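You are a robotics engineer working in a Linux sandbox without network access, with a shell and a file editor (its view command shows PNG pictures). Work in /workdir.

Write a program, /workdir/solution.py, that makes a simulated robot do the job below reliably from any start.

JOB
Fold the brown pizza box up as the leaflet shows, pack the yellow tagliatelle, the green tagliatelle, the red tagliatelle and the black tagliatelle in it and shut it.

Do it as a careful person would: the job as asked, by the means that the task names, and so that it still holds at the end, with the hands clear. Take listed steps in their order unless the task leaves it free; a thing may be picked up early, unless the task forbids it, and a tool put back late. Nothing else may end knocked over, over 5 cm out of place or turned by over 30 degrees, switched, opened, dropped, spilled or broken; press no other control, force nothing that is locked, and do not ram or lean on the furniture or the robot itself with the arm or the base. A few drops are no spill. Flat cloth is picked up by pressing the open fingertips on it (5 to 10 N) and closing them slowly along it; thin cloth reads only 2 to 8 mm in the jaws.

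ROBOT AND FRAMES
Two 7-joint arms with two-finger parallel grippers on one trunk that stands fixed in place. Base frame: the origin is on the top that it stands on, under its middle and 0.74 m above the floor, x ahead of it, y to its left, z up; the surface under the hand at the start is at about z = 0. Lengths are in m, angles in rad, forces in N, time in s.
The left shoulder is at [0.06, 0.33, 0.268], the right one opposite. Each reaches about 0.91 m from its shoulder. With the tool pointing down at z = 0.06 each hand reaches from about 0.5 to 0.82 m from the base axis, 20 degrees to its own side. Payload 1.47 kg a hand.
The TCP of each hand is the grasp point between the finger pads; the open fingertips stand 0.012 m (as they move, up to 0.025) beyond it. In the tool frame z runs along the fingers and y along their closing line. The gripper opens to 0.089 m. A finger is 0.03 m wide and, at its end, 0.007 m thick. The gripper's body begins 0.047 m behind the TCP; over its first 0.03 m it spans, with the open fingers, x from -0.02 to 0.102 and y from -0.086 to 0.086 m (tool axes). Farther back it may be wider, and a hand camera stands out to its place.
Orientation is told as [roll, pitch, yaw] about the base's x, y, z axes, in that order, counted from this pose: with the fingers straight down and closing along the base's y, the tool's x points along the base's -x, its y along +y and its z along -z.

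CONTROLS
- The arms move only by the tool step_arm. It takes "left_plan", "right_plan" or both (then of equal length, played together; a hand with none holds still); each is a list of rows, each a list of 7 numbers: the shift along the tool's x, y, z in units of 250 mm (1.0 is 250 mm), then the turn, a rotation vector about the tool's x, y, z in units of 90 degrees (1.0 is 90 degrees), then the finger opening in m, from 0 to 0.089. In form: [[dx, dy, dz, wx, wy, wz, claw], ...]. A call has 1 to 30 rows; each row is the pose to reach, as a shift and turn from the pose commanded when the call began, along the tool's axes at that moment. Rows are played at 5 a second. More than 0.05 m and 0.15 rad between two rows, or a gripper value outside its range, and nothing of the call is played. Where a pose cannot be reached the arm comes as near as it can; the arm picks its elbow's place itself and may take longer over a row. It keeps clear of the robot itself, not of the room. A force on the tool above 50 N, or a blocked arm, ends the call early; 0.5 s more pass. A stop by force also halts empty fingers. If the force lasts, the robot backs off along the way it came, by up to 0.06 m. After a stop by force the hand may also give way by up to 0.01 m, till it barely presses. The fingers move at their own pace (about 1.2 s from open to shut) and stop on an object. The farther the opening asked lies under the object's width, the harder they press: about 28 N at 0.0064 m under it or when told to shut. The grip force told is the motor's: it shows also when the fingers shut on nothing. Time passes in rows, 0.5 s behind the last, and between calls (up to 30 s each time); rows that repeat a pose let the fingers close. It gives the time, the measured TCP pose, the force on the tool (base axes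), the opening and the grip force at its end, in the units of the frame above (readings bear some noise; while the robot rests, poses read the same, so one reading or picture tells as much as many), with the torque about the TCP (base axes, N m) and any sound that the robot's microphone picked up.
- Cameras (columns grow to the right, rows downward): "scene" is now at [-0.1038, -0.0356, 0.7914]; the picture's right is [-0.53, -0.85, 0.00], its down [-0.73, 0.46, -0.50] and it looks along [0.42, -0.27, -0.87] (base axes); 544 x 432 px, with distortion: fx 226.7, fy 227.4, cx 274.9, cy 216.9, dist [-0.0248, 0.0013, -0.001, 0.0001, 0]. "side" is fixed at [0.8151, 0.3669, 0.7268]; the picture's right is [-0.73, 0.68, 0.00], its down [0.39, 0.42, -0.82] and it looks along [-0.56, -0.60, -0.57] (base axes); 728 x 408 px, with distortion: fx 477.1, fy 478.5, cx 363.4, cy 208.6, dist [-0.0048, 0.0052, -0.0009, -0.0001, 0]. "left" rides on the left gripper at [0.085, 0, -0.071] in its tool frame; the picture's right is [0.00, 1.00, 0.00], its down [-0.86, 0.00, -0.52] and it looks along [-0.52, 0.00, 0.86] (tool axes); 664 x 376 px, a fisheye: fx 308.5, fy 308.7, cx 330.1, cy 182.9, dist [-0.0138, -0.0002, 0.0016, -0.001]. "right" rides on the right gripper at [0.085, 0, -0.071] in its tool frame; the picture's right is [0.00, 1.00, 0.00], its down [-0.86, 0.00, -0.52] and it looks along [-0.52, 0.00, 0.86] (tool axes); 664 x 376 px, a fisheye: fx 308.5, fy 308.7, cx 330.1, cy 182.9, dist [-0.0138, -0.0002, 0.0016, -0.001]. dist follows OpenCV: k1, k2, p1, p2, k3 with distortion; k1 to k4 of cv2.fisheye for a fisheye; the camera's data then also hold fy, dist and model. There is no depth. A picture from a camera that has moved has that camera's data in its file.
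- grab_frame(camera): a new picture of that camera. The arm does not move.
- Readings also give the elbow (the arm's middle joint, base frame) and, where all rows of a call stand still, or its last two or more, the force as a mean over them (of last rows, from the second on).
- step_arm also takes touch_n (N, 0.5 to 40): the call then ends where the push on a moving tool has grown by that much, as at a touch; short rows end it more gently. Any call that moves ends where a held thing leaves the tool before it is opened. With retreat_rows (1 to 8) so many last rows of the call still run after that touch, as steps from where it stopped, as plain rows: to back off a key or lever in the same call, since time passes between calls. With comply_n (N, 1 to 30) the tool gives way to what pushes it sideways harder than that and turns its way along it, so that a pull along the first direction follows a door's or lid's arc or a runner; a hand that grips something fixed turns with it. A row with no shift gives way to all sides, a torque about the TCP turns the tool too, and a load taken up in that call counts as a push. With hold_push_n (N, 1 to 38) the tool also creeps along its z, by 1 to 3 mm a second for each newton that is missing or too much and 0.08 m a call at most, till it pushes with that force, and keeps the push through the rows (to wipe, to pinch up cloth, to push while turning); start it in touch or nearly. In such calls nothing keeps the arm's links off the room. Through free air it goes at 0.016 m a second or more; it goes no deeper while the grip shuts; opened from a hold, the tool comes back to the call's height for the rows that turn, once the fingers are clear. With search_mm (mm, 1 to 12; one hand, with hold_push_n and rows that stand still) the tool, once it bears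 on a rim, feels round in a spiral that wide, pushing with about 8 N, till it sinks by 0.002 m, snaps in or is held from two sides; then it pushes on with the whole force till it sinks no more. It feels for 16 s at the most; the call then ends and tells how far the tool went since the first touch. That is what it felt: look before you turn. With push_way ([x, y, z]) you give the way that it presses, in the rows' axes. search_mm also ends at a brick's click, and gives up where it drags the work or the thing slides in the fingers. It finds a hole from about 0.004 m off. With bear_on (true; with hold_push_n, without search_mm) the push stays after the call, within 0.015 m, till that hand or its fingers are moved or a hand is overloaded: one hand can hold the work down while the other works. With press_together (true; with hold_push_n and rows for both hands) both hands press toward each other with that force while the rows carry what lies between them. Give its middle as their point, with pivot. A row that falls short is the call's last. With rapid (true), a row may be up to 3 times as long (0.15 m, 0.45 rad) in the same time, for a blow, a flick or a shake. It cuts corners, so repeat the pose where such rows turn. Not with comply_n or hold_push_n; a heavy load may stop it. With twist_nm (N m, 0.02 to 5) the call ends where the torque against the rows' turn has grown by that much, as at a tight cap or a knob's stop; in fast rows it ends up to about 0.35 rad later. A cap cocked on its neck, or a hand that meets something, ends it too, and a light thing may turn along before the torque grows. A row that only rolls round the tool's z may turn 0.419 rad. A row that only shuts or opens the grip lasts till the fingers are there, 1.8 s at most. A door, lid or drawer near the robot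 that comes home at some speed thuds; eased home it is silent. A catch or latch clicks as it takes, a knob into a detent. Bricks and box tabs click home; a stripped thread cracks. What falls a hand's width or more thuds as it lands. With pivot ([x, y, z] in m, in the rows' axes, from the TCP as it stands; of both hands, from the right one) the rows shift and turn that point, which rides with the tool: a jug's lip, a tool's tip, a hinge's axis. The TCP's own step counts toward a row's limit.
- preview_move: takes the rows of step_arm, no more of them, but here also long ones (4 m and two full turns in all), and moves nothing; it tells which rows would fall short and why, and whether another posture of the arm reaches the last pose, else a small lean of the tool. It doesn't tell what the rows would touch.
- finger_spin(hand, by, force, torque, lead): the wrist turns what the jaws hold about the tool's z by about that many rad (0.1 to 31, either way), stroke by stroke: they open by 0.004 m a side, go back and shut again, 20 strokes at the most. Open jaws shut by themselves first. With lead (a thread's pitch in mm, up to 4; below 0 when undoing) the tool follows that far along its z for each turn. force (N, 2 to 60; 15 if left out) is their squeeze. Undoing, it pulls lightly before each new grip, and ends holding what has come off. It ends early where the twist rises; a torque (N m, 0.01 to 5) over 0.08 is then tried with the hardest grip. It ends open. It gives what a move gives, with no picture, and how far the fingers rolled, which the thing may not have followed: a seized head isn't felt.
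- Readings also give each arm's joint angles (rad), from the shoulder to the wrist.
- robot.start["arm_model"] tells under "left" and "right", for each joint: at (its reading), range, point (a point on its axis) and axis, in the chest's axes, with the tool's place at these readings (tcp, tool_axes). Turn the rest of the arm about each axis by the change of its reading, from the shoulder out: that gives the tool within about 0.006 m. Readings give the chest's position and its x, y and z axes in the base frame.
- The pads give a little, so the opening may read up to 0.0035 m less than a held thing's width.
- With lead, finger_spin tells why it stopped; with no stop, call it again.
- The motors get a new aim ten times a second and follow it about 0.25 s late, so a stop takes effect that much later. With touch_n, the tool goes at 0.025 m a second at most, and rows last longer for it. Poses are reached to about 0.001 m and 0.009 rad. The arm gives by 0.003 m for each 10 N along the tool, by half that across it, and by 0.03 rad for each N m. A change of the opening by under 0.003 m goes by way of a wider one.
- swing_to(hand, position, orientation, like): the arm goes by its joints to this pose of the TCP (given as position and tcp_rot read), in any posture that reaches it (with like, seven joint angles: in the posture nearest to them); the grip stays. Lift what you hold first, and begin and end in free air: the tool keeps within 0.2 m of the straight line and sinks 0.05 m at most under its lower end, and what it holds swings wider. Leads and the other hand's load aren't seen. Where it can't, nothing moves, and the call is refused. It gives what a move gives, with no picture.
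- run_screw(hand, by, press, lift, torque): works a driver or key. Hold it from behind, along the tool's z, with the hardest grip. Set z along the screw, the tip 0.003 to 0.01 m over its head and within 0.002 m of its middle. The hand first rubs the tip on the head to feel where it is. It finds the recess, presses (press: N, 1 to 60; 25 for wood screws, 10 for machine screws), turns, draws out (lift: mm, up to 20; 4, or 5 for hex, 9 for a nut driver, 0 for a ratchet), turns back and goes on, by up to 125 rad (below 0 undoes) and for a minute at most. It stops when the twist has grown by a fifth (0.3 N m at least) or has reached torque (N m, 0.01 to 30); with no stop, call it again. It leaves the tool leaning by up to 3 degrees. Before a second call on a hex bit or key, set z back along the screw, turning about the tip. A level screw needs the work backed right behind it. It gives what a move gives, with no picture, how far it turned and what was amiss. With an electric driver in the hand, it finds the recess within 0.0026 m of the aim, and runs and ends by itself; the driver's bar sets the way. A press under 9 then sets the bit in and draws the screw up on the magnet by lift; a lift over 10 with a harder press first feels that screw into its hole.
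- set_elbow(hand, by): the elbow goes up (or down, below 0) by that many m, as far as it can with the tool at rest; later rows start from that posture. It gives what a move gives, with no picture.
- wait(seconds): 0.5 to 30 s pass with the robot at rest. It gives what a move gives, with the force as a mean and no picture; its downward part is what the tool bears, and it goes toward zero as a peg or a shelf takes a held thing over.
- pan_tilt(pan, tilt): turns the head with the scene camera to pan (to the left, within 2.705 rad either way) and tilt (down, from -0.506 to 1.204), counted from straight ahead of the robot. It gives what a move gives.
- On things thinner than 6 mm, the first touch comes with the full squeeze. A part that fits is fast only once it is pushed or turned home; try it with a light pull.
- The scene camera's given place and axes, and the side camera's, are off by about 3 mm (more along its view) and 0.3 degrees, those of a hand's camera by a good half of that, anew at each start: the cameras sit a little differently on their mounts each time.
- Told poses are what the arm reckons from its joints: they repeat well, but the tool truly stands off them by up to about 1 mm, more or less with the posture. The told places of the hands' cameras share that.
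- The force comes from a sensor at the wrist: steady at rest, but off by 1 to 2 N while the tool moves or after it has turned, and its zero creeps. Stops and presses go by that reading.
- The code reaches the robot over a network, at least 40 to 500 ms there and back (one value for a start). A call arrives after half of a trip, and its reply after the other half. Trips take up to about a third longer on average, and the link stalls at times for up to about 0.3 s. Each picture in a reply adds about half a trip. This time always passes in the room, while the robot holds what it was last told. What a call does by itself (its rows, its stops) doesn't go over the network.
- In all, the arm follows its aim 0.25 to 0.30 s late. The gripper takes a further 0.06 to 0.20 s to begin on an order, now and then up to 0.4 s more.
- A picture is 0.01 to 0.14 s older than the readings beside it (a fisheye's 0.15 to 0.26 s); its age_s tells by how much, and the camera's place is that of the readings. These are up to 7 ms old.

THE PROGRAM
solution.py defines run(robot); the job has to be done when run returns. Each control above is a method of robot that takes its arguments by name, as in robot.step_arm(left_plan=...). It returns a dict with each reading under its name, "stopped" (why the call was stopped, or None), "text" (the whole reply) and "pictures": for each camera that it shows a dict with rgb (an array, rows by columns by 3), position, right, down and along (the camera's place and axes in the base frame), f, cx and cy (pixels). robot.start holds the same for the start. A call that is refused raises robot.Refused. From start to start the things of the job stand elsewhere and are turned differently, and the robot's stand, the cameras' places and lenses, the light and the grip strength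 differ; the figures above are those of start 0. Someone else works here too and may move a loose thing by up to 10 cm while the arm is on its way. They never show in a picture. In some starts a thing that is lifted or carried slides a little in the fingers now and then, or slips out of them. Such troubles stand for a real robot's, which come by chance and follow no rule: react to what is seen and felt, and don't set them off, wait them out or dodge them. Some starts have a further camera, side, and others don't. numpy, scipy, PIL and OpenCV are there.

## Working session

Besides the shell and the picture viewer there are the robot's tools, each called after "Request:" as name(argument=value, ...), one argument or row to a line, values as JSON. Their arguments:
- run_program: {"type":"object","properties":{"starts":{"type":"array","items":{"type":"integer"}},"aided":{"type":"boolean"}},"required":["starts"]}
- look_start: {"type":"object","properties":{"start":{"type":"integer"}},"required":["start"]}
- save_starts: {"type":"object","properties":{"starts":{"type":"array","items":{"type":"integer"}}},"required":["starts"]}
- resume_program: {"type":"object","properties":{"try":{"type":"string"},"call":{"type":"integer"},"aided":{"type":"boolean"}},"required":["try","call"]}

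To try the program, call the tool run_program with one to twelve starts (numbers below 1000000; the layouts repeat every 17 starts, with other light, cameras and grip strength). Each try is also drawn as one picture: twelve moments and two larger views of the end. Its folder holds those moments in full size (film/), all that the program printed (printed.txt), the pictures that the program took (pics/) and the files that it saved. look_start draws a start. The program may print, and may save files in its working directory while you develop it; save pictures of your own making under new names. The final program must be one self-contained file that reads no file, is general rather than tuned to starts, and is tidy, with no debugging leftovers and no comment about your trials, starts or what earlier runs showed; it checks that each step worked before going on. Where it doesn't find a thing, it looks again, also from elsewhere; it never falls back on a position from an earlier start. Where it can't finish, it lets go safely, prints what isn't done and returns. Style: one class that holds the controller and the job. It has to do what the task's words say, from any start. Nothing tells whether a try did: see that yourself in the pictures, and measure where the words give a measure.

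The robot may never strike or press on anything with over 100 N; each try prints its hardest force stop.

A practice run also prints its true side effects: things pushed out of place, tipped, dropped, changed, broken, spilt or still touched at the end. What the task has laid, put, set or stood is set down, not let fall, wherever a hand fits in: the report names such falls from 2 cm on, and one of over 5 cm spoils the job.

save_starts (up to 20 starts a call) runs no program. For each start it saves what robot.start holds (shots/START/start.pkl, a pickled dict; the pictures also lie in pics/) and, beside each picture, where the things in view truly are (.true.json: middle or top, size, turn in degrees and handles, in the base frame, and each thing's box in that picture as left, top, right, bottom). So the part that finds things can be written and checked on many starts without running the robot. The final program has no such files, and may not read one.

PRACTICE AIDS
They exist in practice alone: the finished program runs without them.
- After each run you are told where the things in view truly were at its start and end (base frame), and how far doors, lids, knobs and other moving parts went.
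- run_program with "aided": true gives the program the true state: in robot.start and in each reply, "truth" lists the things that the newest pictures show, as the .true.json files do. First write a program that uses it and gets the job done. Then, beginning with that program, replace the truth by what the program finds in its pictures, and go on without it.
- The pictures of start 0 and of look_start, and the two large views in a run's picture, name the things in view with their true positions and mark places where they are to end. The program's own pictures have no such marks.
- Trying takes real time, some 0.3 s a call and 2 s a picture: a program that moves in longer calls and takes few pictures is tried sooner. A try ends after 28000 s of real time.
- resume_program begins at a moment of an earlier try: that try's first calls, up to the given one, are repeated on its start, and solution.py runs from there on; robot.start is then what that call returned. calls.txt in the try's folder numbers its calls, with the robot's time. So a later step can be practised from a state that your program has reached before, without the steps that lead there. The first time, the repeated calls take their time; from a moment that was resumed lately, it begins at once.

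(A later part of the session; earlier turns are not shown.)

Request:
run_program(
  starts=[2,10,15,6],
  aided=true,
)

```text
start 2: the program ran to its end; ended at 217 s after 184 calls; force stops 0; side effects: none; picture: runs/044_start2/film.png
truly, at the start (base frame, m): brown pizza box middle [0.11, -0.165, 0.002], turned 2.0 degrees; yellow tagliatelle middle [0.391, -0.491, 0.014], turned 91.0 degrees; brown pizza box inside top [0.11, -0.163, 0.003], turned 2.0 degrees; green tagliatelle middle [0.557, -0.528, 0.014], turned 1.0 degrees; red tagliatelle middle [0.14, -0.466, 0.026], turned 175.0 degrees; black tagliatelle middle [0.147, -0.554, 0.026], turned -145.0 degrees; leaflet middle [0.51, -0.165, 0.133], turned -94.0 degrees; brown pizza box right back ear middle [0.224, -0.038, 0.002], turned to 0.0 degrees (shut 90.0, open 0.0); brown pizza box right side middle [0.228, -0.161, 0.002], turned to 0.0 degrees (shut 90.0, open 0.0); pasta board middle [0.093, -0.514, 0.006], turned -85.0 degrees; brown pizza box right lid wing middle [0.21, 0.083, 0.002], turned to 0.0 degrees (shut 90.0, open 0.0); brown pizza box right front ear middle [0.232, -0.283, 0.002], turned to -0.0 degrees (shut 90.0, open 0.0); brown pizza box back wall middle [0.106, -0.041, 0.002], turned to -0.0 degrees (shut 90.0, open 0.0); crumb tray middle [0.37, -0.62, 0.01], turned -3.0 degrees; brown pizza box lid middle [0.102, 0.077, 0.002], turned to 0.0 degrees (shut 90.0, open 0.0)
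truly, at the end (base frame, m): brown pizza box middle [0.37, 0.224, 0.002], turned 110.0 degrees; yellow tagliatelle middle [0.391, -0.491, 0.014], turned 91.0 degrees; brown pizza box inside top [0.369, 0.224, 0.003], turned 110.0 degrees; green tagliatelle middle [0.557, -0.528, 0.014], turned 1.0 degrees; red tagliatelle middle [0.14, -0.466, 0.026], turned 175.0 degrees; black tagliatelle middle [0.147, -0.554, 0.026], turned -145.0 degrees; brown pizza box left front ear middle [0.484, 0.197, 0.029], turned to 80.1 degrees (shut 90.0, open 0.0); brown pizza box right front ear middle [0.439, 0.323, 0.034], turned to 81.0 degrees (shut 90.0, open 0.0); brown pizza box right back ear middle [0.221, 0.278, 0.027], turned to -5.7 degrees (shut 90.0, open 0.0); brown pizza box back wall middle [0.254, 0.183, 0.002], turned to -0.0 degrees (shut 90.0, open 0.0); brown pizza box left back ear middle [0.301, 0.132, 0.029], turned to 84.7 degrees (shut 90.0, open 0.0); brown pizza box front wall middle [0.486, 0.266, 0.002], turned to 0.0 degrees (shut 90.0, open 0.0); brown pizza box right side middle [0.337, 0.317, 0.027], turned to 75.8 degrees (shut 90.0, open 0.0); brown pizza box left side middle [0.402, 0.137, 0.028], turned to 87.3 degrees (shut 90.0, open 0.0); brown pizza box wall top middle [0.514, 0.276, 0.002], turned to -0.0 degrees (shut 90.0, open 0.0); brown pizza box inner wall middle [0.542, 0.286, 0.002], turned to -0.0 degrees (shut 90.0, open 0.0)
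truly, parts that move: brown pizza box right back ear turns from 90 (shut) to 0 (open) degrees: 0 at the start, -19.4 to 0 on the way, -5.7 at the end; brown pizza box right side turns from 90 (shut) to 0 (open) degrees: 0 at the start, 0 to 144.7 on the way, 75.8 at the end; brown pizza box right lid wing turns from 90 (shut) to 0 (open) degrees: 0 at the start, 0 to 0 on the way, 0 at the end; brown pizza box right front ear turns from 90 (shut) to 0 (open) degrees: -0 at the start, -19.1 to 159.1 on the way, 81 at the end; brown pizza box back wall turns from 90 (shut) to 0 (open) degrees: -0 at the start, -0.1 to 0.2 on the way, -0 at the end; brown pizza box lid turns from 90 (shut) to 0 (open) degrees: 0 at the start, -0.1 to 0 on the way, -0 at the end; brown pizza box front wall turns from 90 (shut) to 0 (open) degrees: -0 at the start, -0 to 0.7 on the way, 0 at the end; brown pizza box wall top turns from 90 (shut) to 0 (open) degrees: -0 at the start, -0 to -0 on the way, -0 at the end
.225  0.678  0.15   1.418 -0.307  1.11   0.739] [-0.412  0.182  0.675  2.178 -0.122  1.175 -0.457]
208 REFUSED right 0 [ 1.347  0.543 -0.075  1.597 -0.293  1.03   1.929] [ 1.286  0.61   0.038  1.508 -0.3    1.07   1.334] [-0.412  0.182  0.675  2.178 -0.122  1.175 -0.457]
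208 HITCH the arms found no way to the box
211 REFUSED right 2 [ 1.347  0.543 -0.075  1.597 -0.293  1.03   1.929] [ 1.195  0.784  0.214  1.252 -0.196  1.168  1.05 ] [-0.408  0.182  0.67   2.178 -0.12   1.175 -0.459]
211 REFUSED right 1 [ 1.347  0.543 -0.075  1.597 -0.293  1.03   1.929] [ 1.271  0.664  0.069  1.424 -0.244  1.099  1.49 ] [-0.408  0.182  0.67   2.178 -0.12   1.175 -0.459]
211 REFUSED right 0 [ 1.347  0.543 -0.075  1.597 -0.293  1.03   1.929] [ 1.309  0.603 -0.003  1.511 -0.269  1.064  1.709] [-0.408  0.182  0.67   2.178 -0.12   1.175 -0.459]
211 REFUSED right 2 [ 1.347  0.543 -0.075  1.597 -0.293  1.03   1.929] [ 1.195  0.784  0.214  1.252 -0.196  1.168  1.05 ] [-0.408  0.182  0.67   2.178 -0.12   1.175 -0.459]
211 REFUSED right 1 [ 1.347  0.543 -0.075  1.597 -0.293  1.03   1.929] [ 1.271  0.664  0.069  1.424 -0.244  1.099  1.49 ] [-0.408  0.182  0.67   2.178 -0.12   1.175 -0.459]
211 REFUSED right 0 [ 1.347  0.543 -0.075  1.597 -0.293  1.03   1.929] [ 1.309  0.603 -0.003  1.511 -0.269  1.064  1.709] [-0.408  0.182  0.67   2.178 -0.12   1.175 -0.459]
213 REFUSED right 2 [ 1.347  0.543 -0.075  1.597 -0.293  1.03   1.929] [ 1.334  0.778  0.013  1.248 -0.043  1.16   2.55 ] [-0.408  0.18   0.67   2.178 -0.12   1.175 -0.459]
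213 REFUSED right 1 [ 1.347  0.543 -0.075  1.597 -0.293  1.03   1.929] [ 1.341  0.66  -0.031  1.422 -0.168  1.095  2.239] [-0.408  0.18   0.67   2.178 -0.12   1.175 -0.459]
213 REFUSED right 0 [ 1.347  0.543 -0.075  1.597 -0.293  1.03   1.929] [ 1.344  0.602 -0.053  1.51  -0.23   1.062  2.084] [-0.408  0.18   0.67   2.178 -0.12   1.175 -0.459]
215 REFUSED right 2 [ 1.347  0.543 -0.075  1.597 -0.293  1.03   1.929] [ 1.102  0.812  0.375  1.239 -0.322  1.19  -0.45 ] [-0.408  0.18   0.67   2.178 -0.12   1.175 -0.459]
215 REFUSED right 1 [ 1.347  0.543 -0.075  1.597 -0.293  1.03   1.929] [ 1.225  0.678  0.15   1.418 -0.307  1.11   0.739] [-0.408  0.18   0.67   2.178 -0.12   1.175 -0.459]
215 REFUSED right 0 [ 1.347  0.543 -0.075  1.597 -0.293  1.03   1.929] [ 1.286  0.61   0.038  1.508 -0.3    1.07   1.334] [-0.408  0.18   0.67   2.178 -0.12   1.175 -0.459]
215 HITCH the arms found no way to the box
Not finished: could not fold the right back ear.
real 290 sim 216

start 10: the program ran to its end; ended at 718 s after 371 calls; force stops 2, the hardest at 60 N; side effects: tasting box flap is still touched; picture: runs/044_start10/film.png
truly, at the start (base frame, m): brown pizza box middle [0.079, -0.16, 0.002], turned 2.0 degrees; yellow tagliatelle middle [0.481, -0.532, 0.014], turned 88.0 degrees; brown pizza box inside top [0.079, -0.158, 0.003], turned 2.0 degrees; green tagliatelle middle [0.559, -0.646, 0.014], turned 33.0 degrees; red tagliatelle middle [0.176, -0.479, 0.026], turned 171.0 degrees; black tagliatelle middle [0.179, -0.566, 0.026], turned -149.0 degrees; leaflet middle [0.457, -0.113, 0.133], turned -94.0 degrees; pasta board middle [0.127, -0.524, 0.006], turned -89.0 degrees; brown pizza box right back ear middle [0.193, -0.033,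 0.002], turned to 0.0 degrees (shut 90.0, open 0.0); brown pizza box right lid wing middle [0.178, 0.089, 0.002], turned to 0.0 degrees (shut 90.0, open 0.0); brown pizza box right side middle [0.197, -0.156, 0.002], turned to 0.0 degrees (shut 90.0, open 0.0); crumb tray middle [0.37, -0.62, 0.01], turned -3.0 degrees
truly, at the end (base frame, m): brown pizza box middle [0.248, 0.125, 0.002], turned -48.0 degrees; yellow tagliatelle middle [0.293, 0.112, 0.017], turned 173.0 degrees; brown pizza box inside top [0.249, 0.126, 0.003], turned -48.0 degrees; green tagliatelle middle [0.249, 0.178, 0.017], turned -177.0 degrees; red tagliatelle middle [0.247, 0.071, 0.017], turned -69.0 degrees; black tagliatelle middle [0.196, 0.129, 0.017], turned -89.0 degrees; brown pizza box lid middle [0.367, 0.232, 0.105], turned to 69.1 degrees (shut 90.0, open 0.0); brown pizza box wall top middle [0.178, 0.062, 0.055], turned to 77.2 degrees (shut 90.0, open 0.0); brown pizza box lid flap middle [0.362, 0.227, 0.207], turned to 65.3 degrees (shut 90.0, open 0.0); brown pizza box right lid wing middle [0.41, 0.154, 0.111], turned to 92.0 degrees (shut 90.0, open 0.0); brown pizza box left lid wing middle [0.295, 0.312, 0.108], turned to 0.4 degrees (shut 90.0, open 0.0); brown pizza box inner wall middle [0.181, 0.065, 0.03], turned to 101.8 degrees (shut 90.0, open 0.0); brown pizza box front wall middle [0.176, 0.06, 0.028], turned to 89.6 degrees (shut 90.0, open 0.0); brown pizza box left front ear middle [0.136, 0.109, 0.029], turned to 89.6 degrees (shut 90.0, open 0.0); brown pizza box back wall middle [0.339, 0.207, 0.008], turned to 13.4 degrees (shut 90.0, open 0.0); brown pizza box right front ear middle [0.22, 0.017, 0.027], turned to 89.6 degrees (shut 90.0, open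 0.0)
truly, parts that move: brown pizza box right back ear turns from 90 (shut) to 0 (open) degrees: 0 at the start, -22.9 to 170.9 on the way, 102.5 at the end; brown pizza box right lid wing turns from 90 (shut) to 0 (open) degrees: 0 at the start, -0.6 to 155.6 on the way, 92 at the end; brown pizza box right side turns from 90 (shut) to 0 (open) degrees: 0 at the start, 0 to 146 on the way, 91.3 at the end; brown pizza box right front ear turns from 90 (shut) to 0 (open) degrees: -0 at the start, -22.6 to 153.8 on the way, 89.6 at the end; brown pizza box front wall turns from 90 (shut) to 0 (open) degrees: -0 at the start, -0.2 to 90.5 on the way, 89.6 at the end; brown pizza box wall top turns from 90 (shut) to 0 (open) degrees: -0 at the start, -0.6 to 81.7 on the way, 77.2 at the end; brown pizza box inner wall turns from 90 (shut) to 0 (open) degrees: -0 at the start, -0 to 122.7 on the way, 101.8 at the end; brown pizza box back wall turns from 90 (shut) to 0 (open) degrees: -0 at the start, -0.1 to 27.5 on the way, 13.4 at the end
234 STEP left back ear 0.72 left 6 [ 0.055 -0.06   0.027]
256 STEP inner wall 1.27 right 0 [0.    0.079 0.028]
267 pry floor 0.5 shift -0.9 give 7.1 force 13
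289 pinch 0.0104 [ 0.6  0.  -0.1]
311 STEP lid flap 1.01 left 21 [0.031 0.166 0.03 ]
322 pry floor -0.7 shift 4.2 give 8.2 force 16
352 slide 1.38 right 1 [ 0.24 -0.1   2.  ] 7
374 STEP left lid wing 0.57 right 21 [0.12  0.255 0.028]
387 pry floor 3.3 shift -23.4 give 0.6 force 2
421 slide 0.7 left 1 [  0.2     0.1   -38.003] 3
442 STEP right lid wing 1.68 right 21 [-0.053  0.262  0.03 ]
453 pry floor 0.9 shift 0.4 give 11.4 force 12
484 slide 0.36 right 1 [  0.28    0.16  -48.004] 2
500 STEP back wall 1.08 left 15 [ 0.    -0.107  0.085]
536 pick yellow 0.48 right 0
553 STOP right stopped in row 4 (right hand): the force on the tool changed by as much as was asked; the commanded pose now lies on the row's line, as far along as the tool got [] [0.2 0.1 0.3]
553 put 0.61 over 0.4 [0.2 0.1 0.3] 0.0548
563 pick green 0.4 right 0
578 STOP right stopped in row 4 (right hand): the force on the tool changed by as much as was asked; the commanded pose now lies on the row's line, as far along as the tool got [] [-0.1  0.3  0.2]
578 put 0.34 over 0.1 [-0.1  0.3  0.2] 0.0548
587 pick red 1.21 right -0.55
601 STOP right stopped in row 4 (right hand): the force on the tool changed by as much as was asked; the commanded pose now lies on the row's line, as far along as the tool got [] [ 0.2 -0.2  0.7]
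601 put 0.59 over -0.0 [ 0.2 -0.2  0.7] 0.0536
612 pick black 0.74 right -0.3
628 STOP right stopped in row 4 (right hand): the force on the tool changed by as much as was asked; the commanded pose now lies on the row's line, as far along as the tool got [] [-0.2  0.4  0.3]
628 put 0.3 over 0.4 [-0.2  0.4  0.3] 0.0548
639 STEP lid 1.45 left 39 [ 0.    -0.106  0.085]
651 STOP left stopped in row 30 (left hand): the force on the tool passed its limit at 60 N (the readings are from after the stop); the commanded pose is now the measured one [] [ 1.1 -0.7  5. ]
651 HITCH the left arm was stopped
657 STEP lid 1.33 left 39 [ 0.    -0.106  0.085]
669 STOP left stopped in row 30 (left hand): the force on the tool passed its limit at 54 N (the readings are from after the stop); the commanded pose is now the measured one [] [-0.4  1.9  8. ]
669 HITCH the left arm was stopped
674 STEP lid 1.33 left 39 [ 0.    -0.106  0.085]
700 turn right 0.58 7 0.045
707 turn left 0.19 0 0.128
The box is folded, packed and shut.
real 933 sim 718

start 15: the program ran to its end; ended at 224 s after 172 calls; force stops 0; side effects: none; picture: runs/044_start15/film.png
truly, at the start (base frame, m): brown pizza box middle [0.199, -0.126, 0.002], turned -23.0 degrees; yellow tagliatelle middle [0.466, -0.538, 0.014], turned 92.0 degrees; brown pizza box inside top [0.2, -0.124, 0.003], turned -23.0 degrees; green tagliatelle middle [0.548, -0.529, 0.014], turned 12.0 degrees; red tagliatelle middle [0.251, -0.437, 0.026], turned 173.0 degrees; black tagliatelle middle [0.255, -0.525, 0.026], turned -147.0 degrees; leaflet middle [0.512, -0.179, 0.133], turned -92.0 degrees; brown pizza box right lid wing middle [0.394, 0.057, 0.002], turned to 0.0 degrees (shut 90.0, open 0.0);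 brown pizza box right back ear middle [0.355, -0.059, 0.002], turned to 0.0 degrees (shut 90.0, open 0.0); brown pizza box lid middle [0.293, 0.096, 0.002], turned to 0.0 degrees (shut 90.0, open 0.0); brown pizza box back wall middle [0.247, -0.012, 0.002], turned to -0.0 degrees (shut 90.0, open 0.0); brown pizza box right side middle [0.308, -0.172, 0.002], turned to 0.0 degrees (shut 90.0, open 0.0); brown pizza box lid flap middle [0.338, 0.201, 0.002], turned to 0.0 degrees (shut 90.0, open 0.0); pasta board middle [0.203, -0.483, 0.006], turned -87.0 degrees; crumb tray middle [0.37, -0.62, 0.01], turned -3.0 degrees; brown pizza box left lid wing middle [0.195, 0.142, 0.002], turned to 0.0 degrees (shut 90.0, open 0.0)
truly, at the end (base frame, m): brown pizza box middle [0.261, 0.039, 0.002], turned -3.0 degrees; yellow tagliatelle middle [0.466, -0.538, 0.014], turned 92.0 degrees; brown pizza box inside top [0.261, 0.041, 0.003], turned -3.0 degrees; green tagliatelle middle [0.548, -0.529, 0.014], turned 12.0 degrees; red tagliatelle middle [0.251, -0.437, 0.026], turned 173.0 degrees; black tagliatelle middle [0.255, -0.525, 0.026], turned -147.0 degrees; brown pizza box left back ear middle [0.17, 0.167, 0.028], turned to -9.0 degrees (shut 90.0, open 0.0); brown pizza box right back ear middle [0.37, 0.156, 0.026], turned to -10.5 degrees (shut 90.0, open 0.0); brown pizza box left side middle [0.168, 0.044, 0.028], turned to 86.1 degrees (shut 90.0, open 0.0); brown pizza box right side middle [0.359, 0.034, 0.027], turned to 76.5 degrees (shut 90.0, open 0.0); brown pizza box left lid wing middle [0.166, 0.289, 0.002], turned to 0.0 degrees (shut 90.0, open 0.0); brown pizza box back wall middle [0.268, 0.162, 0.002], turned to 0.1 degrees (shut 90.0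, open 0.0); brown pizza box right lid wing middle [0.382, 0.278, 0.002], turned to 0.8 degrees (shut 90.0, open 0.0); brown pizza box lid middle [0.274, 0.28, 0.002], turned to -0.1 degrees (shut 90.0, open 0.0); brown pizza box right front ear middle [0.325, -0.062, 0.034], turned to 80.5 degrees (shut 90.0, open 0.0); brown pizza box left front ear middle [0.157, -0.078, 0.028], turned to -8.7 degrees (shut 90.0, open 0.0)
truly, parts that move: brown pizza box right lid wing turns from 90 (shut) to 0 (open) degrees: 0 at the start, 0 to 0.8 on the way, 0.8 at the end; brown pizza box right back ear turns from 90 (shut) to 0 (open) degrees: 0 at the start, -25.4 to 0.5 on the way, -10.5 at the end; brown pizza box lid turns from 90 (shut) to 0 (open) degrees: 0 at the start, -0.1 to 0 on the way, -0.1 at the end; brown pizza box back wall turns from 90 (shut) to 0 (open) degrees: -0 at the start, -0 to 0.2 on the way, 0.1 at the end; brown pizza box right side turns from 90 (shut) to 0 (open) degrees: 0 at the start, -0.1 to 145.5 on the way, 76.5 at the end; brown pizza box lid flap turns from 90 (shut) to 0 (open) degrees: 0 at the start, 0 to 0 on the way, 0 at the end; brown pizza box left lid wing turns from 90 (shut) to 0 (open) degrees: 0 at the start, 0 to 0 on the way, 0 at the end; brown pizza box left side turns from 90 (shut) to 0 (open) degrees: 0 at the start, 0 to 146.5 on the way, 86.1 at the end
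  1.179 -2.323] [ 1.47   0.225 -0.019  2.046 -0.058  0.873  0.757]
177 REFUSED left 0 [ 0.15  -0.112  0.44   2.281 -0.049  1.19  -2.396] [ 0.102 -0.018  0.55   2.247 -0.063  1.185 -2.359] [ 1.47   0.225 -0.019  2.046 -0.058  0.873  0.757]
177 HITCH the arms found no way to the box
177 REFUSED left 2 [ 0.15  -0.112  0.44   2.281 -0.049  1.19  -2.396] [-0.042  0.262  0.882  2.143 -0.105  1.169 -2.25 ] [ 1.47   0.225 -0.019  2.046 -0.058  0.873  0.757]
177 REFUSED left 1 [ 0.15  -0.112  0.44   2.281 -0.049  1.19  -2.396] [ 0.054  0.075  0.661  2.212 -0.077  1.179 -2.323] [ 1.47   0.225 -0.019  2.046 -0.058  0.873  0.757]
177 REFUSED left 0 [ 0.15  -0.112  0.44   2.281 -0.049  1.19  -2.396] [ 0.102 -0.018  0.55   2.247 -0.063  1.185 -2.359] [ 1.47   0.225 -0.019  2.046 -0.058  0.873  0.757]
177 REFUSED left 2 [ 0.15  -0.112  0.44   2.281 -0.049  1.19  -2.396] [-0.042  0.262  0.882  2.143 -0.105  1.169 -2.25 ] [ 1.47   0.225 -0.019  2.046 -0.058  0.873  0.757]
177 REFUSED left 1 [ 0.15  -0.112  0.44   2.281 -0.049  1.19  -2.396] [ 0.054  0.075  0.661  2.212 -0.077  1.179 -2.323] [ 1.47   0.225 -0.019  2.046 -0.058  0.873  0.757]
177 REFUSED left 0 [ 0.15  -0.112  0.44   2.281 -0.049  1.19  -2.396] [ 0.102 -0.018  0.55   2.247 -0.063  1.185 -2.359] [ 1.47   0.225 -0.019  2.046 -0.058  0.873  0.757]
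177 REFUSED left 2 [ 0.15  -0.112  0.44   2.281 -0.049  1.19  -2.396] [-0.042  0.262  0.882  2.143 -0.105  1.169 -2.25 ] [ 1.47   0.225 -0.019  2.046 -0.058  0.873  0.757]
177 REFUSED left 1 [ 0.15  -0.112  0.44   2.281 -0.049  1.19  -2.396] [ 0.054  0.075  0.661  2.212 -0.077  1.179 -2.323] [ 1.47   0.225 -0.019  2.046 -0.058  0.873  0.757]
177 REFUSED left 0 [ 0.15  -0.112  0.44   2.281 -0.049  1.19  -2.396] [ 0.102 -0.018  0.55   2.247 -0.063  1.185 -2.359] [ 1.47   0.225 -0.019  2.046 -0.058  0.873  0.757]
177 REFUSED left 2 [ 0.15  -0.112  0.44   2.281 -0.049  1.19  -2.396] [-0.042  0.262  0.882  2.143 -0.105  1.169 -2.25 ] [ 1.47   0.225 -0.019  2.046 -0.058  0.873  0.757]
177 REFUSED left 1 [ 0.15  -0.112  0.44   2.281 -0.049  1.19  -2.396] [ 0.054  0.075  0.661  2.212 -0.077  1.179 -2.323] [ 1.47   0.225 -0.019  2.046 -0.058  0.873  0.757]
177 REFUSED left 0 [ 0.15  -0.112  0.44   2.281 -0.049  1.19  -2.396] [ 0.102 -0.018  0.55   2.247 -0.063  1.185 -2.359] [ 1.47   0.225 -0.019  2.046 -0.058  0.873  0.757]
177 HITCH the arms found no way to the box
Not finished: could not fold the right back ear and the left back ear and the left front ear.
real 292 sim 177

start 6: the program ran to its end; ended at 256 s after 128 calls; force stops 1, the hardest at 76 N; side effects: none; picture: runs/044_start6/film.png
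truly, at the start (base frame, m): brown pizza box middle [0.188, 0.134, 0.002], turned 9.0 degrees; yellow tagliatelle middle [0.432, -0.129, 0.014], turned 86.0 degrees; brown pizza box inside top [0.188, 0.135, 0.003], turned 9.0 degrees; green tagliatelle middle [0.567, -0.309, 0.014], turned 40.0 degrees; red tagliatelle middle [0.222, -0.136, 0.026], turned 169.0 degrees; black tagliatelle middle [0.221, -0.224, 0.026], turned -151.0 degrees; leaflet middle [0.489, 0.166, 0.133], turned -82.0 degrees; brown pizza box right front ear middle [0.324, 0.032, 0.002], turned to -0.0 degrees (shut 90.0, open 0.0); crumb tray middle [0.37, -0.32, 0.01], turned -3.0 degrees; brown pizza box right side middle [0.304, 0.153, 0.002], turned to 0.0 degrees (shut 90.0, open 0.0); brown pizza box front wall middle [0.208, 0.012, 0.002], turned to -0.0 degrees (shut 90.0, open 0.0); brown pizza box wall top middle [0.213, -0.018, 0.002], turned to -0.0 degrees (shut 90.0, open 0.0); brown pizza box inner wall middle [0.218, -0.047, 0.002], turned to -0.0 degrees (shut 90.0, open 0.0); brown pizza box right back ear middle [0.284, 0.274, 0.002], turned to 0.0 degrees (shut 90.0, open 0.0); brown pizza box back wall middle [0.168, 0.255, 0.002], turned to -0.0 degrees (shut 90.0, open 0.0); brown pizza box left front ear middle [0.091, -0.007, 0.002], turned to -0.0 degrees (shut 90.0, open 0.0)
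truly, at the end (base frame, m): brown pizza box middle [0.318, 0.172, 0.002], turned 76.0 degrees; yellow tagliatelle middle [0.432, -0.129, 0.014], turned 86.0 degrees; brown pizza box inside top [0.316, 0.172, 0.003], turned 76.0 degrees; green tagliatelle middle [0.567, -0.309, 0.014], turned 40.0 degrees; red tagliatelle middle [0.222, -0.136, 0.026], turned 169.0 degrees; black tagliatelle middle [0.221, -0.224, 0.026], turned -151.0 degrees; brown pizza box right side middle [0.341, 0.263, 0.029], turned to 85.3 degrees (shut 90.0, open 0.0); brown pizza box right front ear middle [0.46, 0.238, 0.028], turned to -10.2 degrees (shut 90.0, open 0.0); brown pizza box right back ear middle [0.221, 0.285, 0.029], turned to 15.5 degrees (shut 90.0, open 0.0); brown pizza box front wall middle [0.437, 0.142, 0.002], turned to 0.9 degrees (shut 90.0, open 0.0); brown pizza box back wall middle [0.198, 0.202, 0.002], turned to -0.0 degrees (shut 90.0, open 0.0); brown pizza box wall top middle [0.466, 0.135, 0.003], turned to 1.3 degrees (shut 90.0, open 0.0); brown pizza box inner wall middle [0.495, 0.127, 0.004], turned to 1.4 degrees (shut 90.0, open 0.0); brown pizza box left side middle [0.292, 0.07, 0.025], turned to 60.1 degrees (shut 90.0, open 0.0); brown pizza box left front ear middle [0.411, 0.053, 0.031], turned to 28.3 degrees (shut 90.0, open 0.0); brown pizza box left back ear middle [0.181, 0.112, 0.032], turned to 30.7 degrees (shut 90.0, open 0.0)
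truly, parts that move: brown pizza box right front ear turns from 90 (shut) to 0 (open) degrees: -0 at the start, -24.7 to -0 on the way, -10.2 at the end; brown pizza box right side turns from 90 (shut) to 0 (open) degrees: 0 at the start, 0 to 146.7 on the way, 85.3 at the end; brown pizza box front wall turns from 90 (shut) to 0 (open) degrees: -0 at the start, -1.7 to 4.5 on the way, 0.9 at the end; brown pizza box wall top turns from 90 (shut) to 0 (open) degrees: -0 at the start, -0.2 to 2 on the way, 1.3 at the end; brown pizza box inner wall turns from 90 (shut) to 0 (open) degrees: -0 at the start, -0.1 to 1.6 on the way, 1.4 at the end; brown pizza box right back ear turns from 90 (shut) to 0 (open) degrees: 0 at the start, -25 to 15.6 on the way, 15.5 at the end; brown pizza box back wall turns from 90 (shut) to 0 (open) degrees: -0 at the start, -9 to 10.1 on the way, -0 at the end; brown pizza box left front ear turns from 90 (shut) to 0 (open) degrees: -0 at the start, -30.3 to 159 on the way, 28.3 at the end
14 STEP right side 2.08 left 6 [-0.109 -0.023  0.03 ]
25 pry floor 0.1 shift -0.8 give 6.7 force 12
54 slide 0.61 left 1 [ 0.25   0.13  19.311] 1
70 STEP left side 1.88 right 9 [0.028 0.057 0.031]
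82 pry floor 0.1 shift -1.4 give 8.9 force 14
108 STEP left front ear 1.42 right 2 [0.055 0.    0.027]
133 slide 0.79 right 1 [  0.25    0.35  -10.691] 1
152 STEP right back ear 1.42 left 6 [-0.005 -0.067  0.031]
172 SWING right stopped (left hand): the force on the tool passed its limit at 76 N (the readings are from after the stop); the commanded pose is now the measured one [ 0.183  0.054  0.115 -0.148 -0.133  0.075 -0.753] [-0.1 -0.8 -1.9]
177 STEP right front ear 1.7 right 4 [0.052 0.068 0.031]
199 slide 1.11 left 1 [  0.29    0.45  -40.694] 3
202 HITCH the fingers missed the wall
211 slide 0.92 left 1 [  0.29    0.45  -40.694] 3
215 HITCH the fingers missed the wall
221 slide 0.92 left 1 [  0.29    0.45  -40.694] 3
224 HITCH the fingers missed the wall
231 slide 0.92 left 1 [  0.29    0.45  -40.694] 3
234 HITCH the fingers missed the wall
241 slide 0.92 left 1 [  0.29    0.45  -40.694] 3
244 HITCH the fingers missed the wall
251 slide 0.92 left 1 [  0.29    0.45  -40.694] 3
254 HITCH the fingers missed the wall
Not finished: could not fold the left back ear.
real 339 sim 256
```

```bash
cd /workdir; ls; ls dev src; wc -l src/*.py dev/*.py; cat src/a_head.py
```

```text
comp.txt
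dev
pics
runs
shots
solution.py
src
start0
dev:
aid.py
d_act_old.py
d_act_v2.py
dry.sh
e1.py
e2.py
e3.py
e4.py
e5.py
e6.py
e7.py
fake.py
fitc.py
kin.py
last.sh
lib0.py
mk.sh
model.py
mont.py
ov.py
src_v3
t1.py
t2.py
t3.py
t4.py
t5.py
t6.py
t7.py
vis.py
x0.py
x1.py
x2.py
x3.py
x4.py
x5.py

src:
a_head.py
b_kin.py
c_core.py
d_place.py
e_act.py
g_run.py
   277 src/a_head.py
    80 src/b_kin.py
   362 src/c_core.py
   212 src/d_place.py
   461 src/e_act.py
    51 src/g_run.py
    81 dev/aid.py
   171 dev/d_act_old.py
   289 dev/d_act_v2.py
    15 dev/e1.py
    23 dev/e2.py
    31 dev/e3.py
    25 dev/e4.py
    19 dev/e5.py
    35 dev/e6.py
     8 dev/e7.py
    27 dev/fake.py
    17 dev/fitc.py
    64 dev/kin.py
    79 dev/lib0.py
     1 dev/model.py
    14 dev/mont.py
    20 dev/ov.py
    18 dev/t1.py
    42 dev/t2.py
    16 dev/t3.py
    14 dev/t4.py
    13 dev/t5.py
    15 dev/t6.py
    21 dev/t7.py
    34 dev/vis.py
     2 dev/x0.py
     7 dev/x1.py
    12 dev/x2.py
    28 dev/x3.py
     5 dev/x4.py
    28 dev/x5.py
  2617 total
"""Folds a pizza box from its flat blank, packs four pasta nests in it and shuts it.

Lengths are in m. A pose is (TCP, tool axes, opening), a place on the table is (x, y, yaw), and the
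box's folds are in degrees from flat. The box frame has its origin under the middle of the base,
y toward the lid and z up.
"""
import itertools
import re
from collections import namedtuple

import cv2
import numpy as np
from scipy import ndimage, sparse
from scipy.spatial.transform import Rotation

HANDS = ("left", "right")
OTHER = {"left": "right", "right": "left"}
X, Y, Z = np.eye(3)
HOME = np.zeros(3)
TOOL_DOWN = np.diag([-1.0, 1.0, -1.0])
WIDE = 0.0888
ELBOW_LIMIT = 2.95

CARD = 0.003
WALL_HEIGHT = 0.0565
HOLD_FORCE = 38
DWELL = 7
# Card springs back, so each kind of flap is bent to the first angle in order to rest at the second.
BENDS = {"side": (155, 87), "ear": (163, 84), "wing": (160, 91), "flap": (115, 66)}
STAGES = (("right side", "left side"),
          ("right front ear", "right back ear", "left back ear", "left front ear"),
          ("inner wall",),
          ("right lid wing", "left lid wing", "lid flap"),
          ("back wall",),
          ("lid",))
RESTS = {name: {name: BENDS[name.split()[-1]][1]} for stage in STAGES for name in stage if name.split()[-1] in BENDS}
RESTS.update({"inner wall": {"front wall": 90, "wall top": 81, "inner wall": 99}, "back wall": {"back wall": 29},
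              "lid": {"back wall": 88, "lid": 94, "lid flap": 86}})
SLACK = {"side": 12, "ear": 15, "wing": 9, "flap": 15, "wall": 10, "top": 10, "lid": 8}
FRONT_EDGE, FRONT_FLAP = np.array([0, -0.1534, 0]), 0.0526
ROLL_GRIPS = list(itertools.product((1, -1), (0, 0.35, -0.35)))
FLAP_TILTS = (0, -0.3, 0.3)
DRAG_SLIP = 1.3
EASY = 2.2
NEST_GRIP = 0.049
NEST_SPOTS = {"yellow": (0.039, 0.037), "green": (-0.039, 0.037), "red": (0.039, -0.037), "black": (-0.039, -0.037)}
LEAFLET = (0.42, 0.193, 0.265)
LEAFLET_LEAN = np.radians(30)

# The map of the table top.
CELL = 0.01
MAP = np.stack(np.meshgrid(np.arange(-75, 105) * CELL, np.arange(-100, 100) * CELL, 0.0, indexing="ij"), -1)[:, :, 0]

# One hand plays one of the strokes while the other presses with one of the holds. The sequels are the
# strokes that either plays afterwards, and the sweep is where the card passes.
Task = namedtuple("Task", "strokes holds push sweep handicap sequels", defaults=(0.0, ()))
Plan = namedtuple("Plan", "cost hand stroke goals hold", defaults=(None,))
Way = namedtuple("Way", "cost stroke posture balls")


class Hitch(Exception):
    """A step could not be carried through."""


def mirrored(points):
    return [(-x, y) for x, y in reversed(points)]


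def symmetric(points):
    return points + mirrored(points)


def blank_panels():
    """The blank, lying flat: name -> (parent, point on the crease, way outward, outline)."""
    side = [(91.6, -93.2), (144.6, -93.2), (144.6, 93.2), (91.6, 93.2)]
    back_ear = [(94, 93.2), (142, 93.2), (142, 139), (129, 152), (94, 152)]
    front_ear = [(x, -y) for x, y in reversed(back_ear)]
    wing = [(86.9, 155), (103, 159), (117, 170), (127, 187), (131, 205), (131, 306), (86.9, 324)]
    inner = [(33, -206), (33, -209), (68, -209), (68, -206), (87, -206), (87, -156.7)]
    panels = {
        "base": (None, (0, 0), X, symmetric([(91.6, -96.5), (91.6, 96.5)])),
        "front wall": ("base", (0, -96.5), -Y, symmetric([(91.6, -150.1), (91.6, -96.5)])),
        "wall top": ("front wall", (0, -150.1), -Y, symmetric([(87, -156.7), (87, -150.1)])),
        "inner wall": ("wall top", (0, -156.7), -Y, symmetric(inner)),
        "back wall": ("base", (0, 96.5), Y, symmetric([(91.6, 96.5), (91.6, 149.7)])),
        "lid": ("back wall", (0, 149.7), Y, symmetric([(86.9, 149.7), (86.9, 333)])),
        "lid flap": ("lid", (0, 333), Y, symmetric([(82, 333), (70, 377)])),
    }
    for name, sign, flip in (("right", 1, list), ("left", -1, mirrored)):
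        panels[name + " side"] = ("base", (sign * 91.6, 0), sign * X, flip(side))
        panels[name + " front ear"] = (name + " side", (sign * 118, -93.2), -Y, flip(front_ear))
        panels[name + " back ear"] = (name + " side", (sign * 118, 93.2), Y, flip(back_ear))
        panels[name + " lid wing"] = ("lid", (sign * 86.9, 255), sign * X, flip(wing))

    def metres(points):
        points = np.array(points, float) / 1000
        return np.concatenate([points, np.full(points.shape[:-1] + (1,), CARD / 2)], -1)

    return {name: (parent, metres(crease), out, metres(outline))
            for name, (parent, crease, out, outline) in panels.items()}


PANELS = blank_panels()

# The robot's fixed parts as capsules: both ends and the radius.
TRUNK = [((0, 0, 0), (0, 0, 0.01), 0.055), ((-0.08, 0, 0.08), (0.06, 0, 0.08), 0.03),
         ((0, 0, 0.1), (-0.1, 0, 0.75), 0.028), ((-0.1, -0.03, 0.78), (-0.1, 0.03, 0.78), 0.07)]


def unit(v):
    v = np.asarray(v, float)
    return v / np.linalg.norm(v, axis=-1, keepdims=True)


def dot(a, b):
    return np.sum(a * b, -1)


def apply(rot, v):
    return (rot @ np.asarray(v, float)[..., None])[..., 0]


def inverse(rot):
    return np.swapaxes(rot, -1, -2)


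def wrap(angle):
    return (angle + np.pi) % (2 * np.pi) - np.pi


def turn(axis, angle):
    """Rotation matrices about unit axes; both arguments broadcast."""
    angle = np.asarray(angle, float)[..., None, None]
    cross = np.cross(np.asarray(axis, float)[..., None, :], -np.eye(3))
    return np.eye(3) + np.sin(angle) * cross + (1 - np.cos(angle)) * (cross @ cross)


def angle_about(axis, a, b):
    return np.arctan2(dot(axis, np.cross(a, b)), dot(a, b) - dot(a, axis) * dot(b, axis))


def turns_meeting(axis, v, w, value):
    """Both angles t for which turn(axis, t) @ v has the given dot product with w (nan if none)."""
    along = dot(axis, v) * dot(axis, w)
    a, b = dot(v, w) - along, dot(np.cross(axis, v), w)
    with np.errstate(invalid="ignore", divide="ignore"):
        spread = np.arccos((value - along) / np.hypot(a, b))
    return np.arctan2(b, a) + np.stack([spread, -spread])


def upright(closing):
    """The tool's axes with the fingers straight down and closing along the given way."""
    return np.column_stack([np.cross(closing, -Z), closing, -Z])


def fingertip(gap):
    """How far the fingertips stand beyond the TCP at this opening."""
    return np.interp(gap, [0, 0.02, 0.04, 0.06, 0.075, 0.089], [0.0242, 0.025, 0.0239, 0.0208, 0.017, 0.012])


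def tip_pose(point, rot, gap, finger=0):
    """The pose (TCP, axes, opening) that puts a fingertip's pad side, or the middle of both, at a point."""
    return np.asarray(point, float) - rot @ [0, finger * gap / 2, fingertip(gap)], rot, gap


def raised(pose, by):
    return pose[0] + by * Z, pose[1], pose[2]


def placed(place, pose):
    """A pose given in the box frame, for the box at place (x, y, yaw)."""
    rot = turn(Z, place[2])
    return rot @ pose[0] + [place[0], place[1], 0], rot @ pose[1], pose[2]


def seen_from(place, points):
    """Points of the base frame in the frame of a place."""
    return (points - [place[0], place[1], 0]) @ turn(Z, place[2])


def between(poses, step, turn_step):
    """The poses that follow the first one, filled in so that no step is longer than given."""
    out = []
    for (p0, r0, _), (p1, r1, gap) in zip(poses, poses[1:]):
        spin = Rotation.from_matrix(r0.T @ r1).as_rotvec()
        count = max(1, int(np.ceil(max(np.linalg.norm(p1 - p0) / step, np.linalg.norm(spin) / turn_step) - 1e-6)))
        for share in np.arange(1, count + 1) / count:
            out.append((p0 + (p1 - p0) * share, r0 @ Rotation.from_rotvec(spin * share).as_matrix(), gap))
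    return out


def panel_frames(place, folds):
    """Each panel's rotation and shift from the flat blank to the base frame."""
    frames = {}
    for name, (parent, crease, out, _) in PANELS.items():
        if parent is None:
            frames[name] = turn(Z, place[2]), np.array([place[0], place[1], 0.0])
        else:
            rot, shift = frames[parent]
            bend = turn(np.cross(out, Z), np.radians(folds.get(name, 0.0)))
            frames[name] = rot @ bend, shift + rot @ (crease - bend @ crease)
    return frames


def outlines(place, folds):
    """Each panel's corners in the base frame."""
    return {name: PANELS[name][3] @ rot.T + shift for name, (rot, shift) in panel_frames(place, folds).items()}


def subdivided(outline, step):
    """Points along a closed outline, at most a step apart."""
    return np.vstack([np.linspace(a, b, int(np.linalg.norm(b - a) / step) + 1, endpoint=False)
                      for a, b in zip(outline, np.roll(outline, -1, 0))])


def box_gap(place, folds, points, radii, level=0.0):
    """The gap from each set of balls to a level over the table and to the panels that stand up."""
    distance = points[..., 2] - level
    for name, (rot, shift) in panel_frames(place, folds).items():
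        outline = PANELS[name][3]
        if (outline @ rot.T + shift)[:, 2].max() > 0.015:
            local = (points - shift) @ rot
            outside = local - np.clip(local, outline.min(0), outline.max(0))
            distance = np.minimum(distance, np.linalg.norm(outside, axis=-1))
    return (distance - radii).min(-1)


def leaflet_distance(place, points):
    """The distance to the wedge that the leaflet and its stand take up."""
    across, deep, high = np.moveaxis(seen_from(place, points), -1, 0)
    deep = deep + LEAFLET[1] / 2
    face = high * np.sin(LEAFLET_LEAN) - deep * np.cos(LEAFLET_LEAN)
    out = np.stack([np.abs(across) - LEAFLET[0] / 2, np.maximum(face, -deep),
                    np.maximum(high - LEAFLET[2], deep - LEAFLET[1])])
    return np.maximum(np.linalg.norm(np.maximum(out[:2], 0), axis=0) + np.minimum(out[:2].max(0), 0), out[2])


def sample(grid, points, cell=CELL):
    """Values at the given points of a grid that begins at the map's corner."""
    index = np.moveaxis((points - MAP[0, 0]) / cell, -1, 0)[:grid.ndim]
    return ndimage.map_coordinates(grid, index.reshape(grid.ndim, -1), order=1, mode="nearest").reshape(index.shape[1:])


def capsule_distance(points, a, b):
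    a, span = np.asarray(a, float), np.subtract(b, a)
    share = np.clip((points - a) @ span / (span @ span), 0, 1)
    return np.linalg.norm(points - a - share[..., None] * span, axis=-1)


def crowding(gap):
    """The cost of passing something at this distance."""
    return 2.0 * (np.maximum(0, 0.03 - gap) / 0.03) ** 2


def fairly_ranked(costs, groups):
    """The order of some costs, in which no group takes all the first ranks."""
    order = np.lexsort((costs, groups))
    rank = np.arange(len(order)) - np.searchsorted(groups[order], groups[order])
    return order[np.argsort(costs[order] + 0.15 * rank)]


def hand_balls(p, rot, gap):
    """Centres of the balls that cover a hand; their radii are HAND_RADII."""
    gap = np.broadcast_to(gap, p.shape[:-1])[..., None, None]
    local = HAND_BALLS[:, :3] + gap * HAND_BALLS[:, 3:6]
    return p[..., None, :] + local @ inverse(rot)


# Balls over a hand, in the tool frame: centre, its shift for each metre of opening, radius.
HAND_BALLS = np.array(
    [(0, s * 0.002, 0.010, 0, s * 0.5, -0.12, 0.014) for s in (1, -1)]
    + [(0, s * 0.008, -0.018, 0, s * 0.5, -0.12, 0.019) for s in (1, -1)]
    + [(0, s * 0.034, -0.052, 0, s * 0.37, -0.08, 0.021) for s in (1, -1)]
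    + [(0, s * 0.022, -0.082, 0, 0, 0, 0.037) for s in (1, -1)]
    + [(0, 0, z, 0, 0, 0, 0.046) for z in (-0.12, -0.16, -0.2)]
    + [(0.089, 0, -0.08, 0, 0, 0, 0.026), (0.055, 0, -0.1, 0, 0, 0, 0.018)])
HAND_RADII = HAND_BALLS[:, 6]
```

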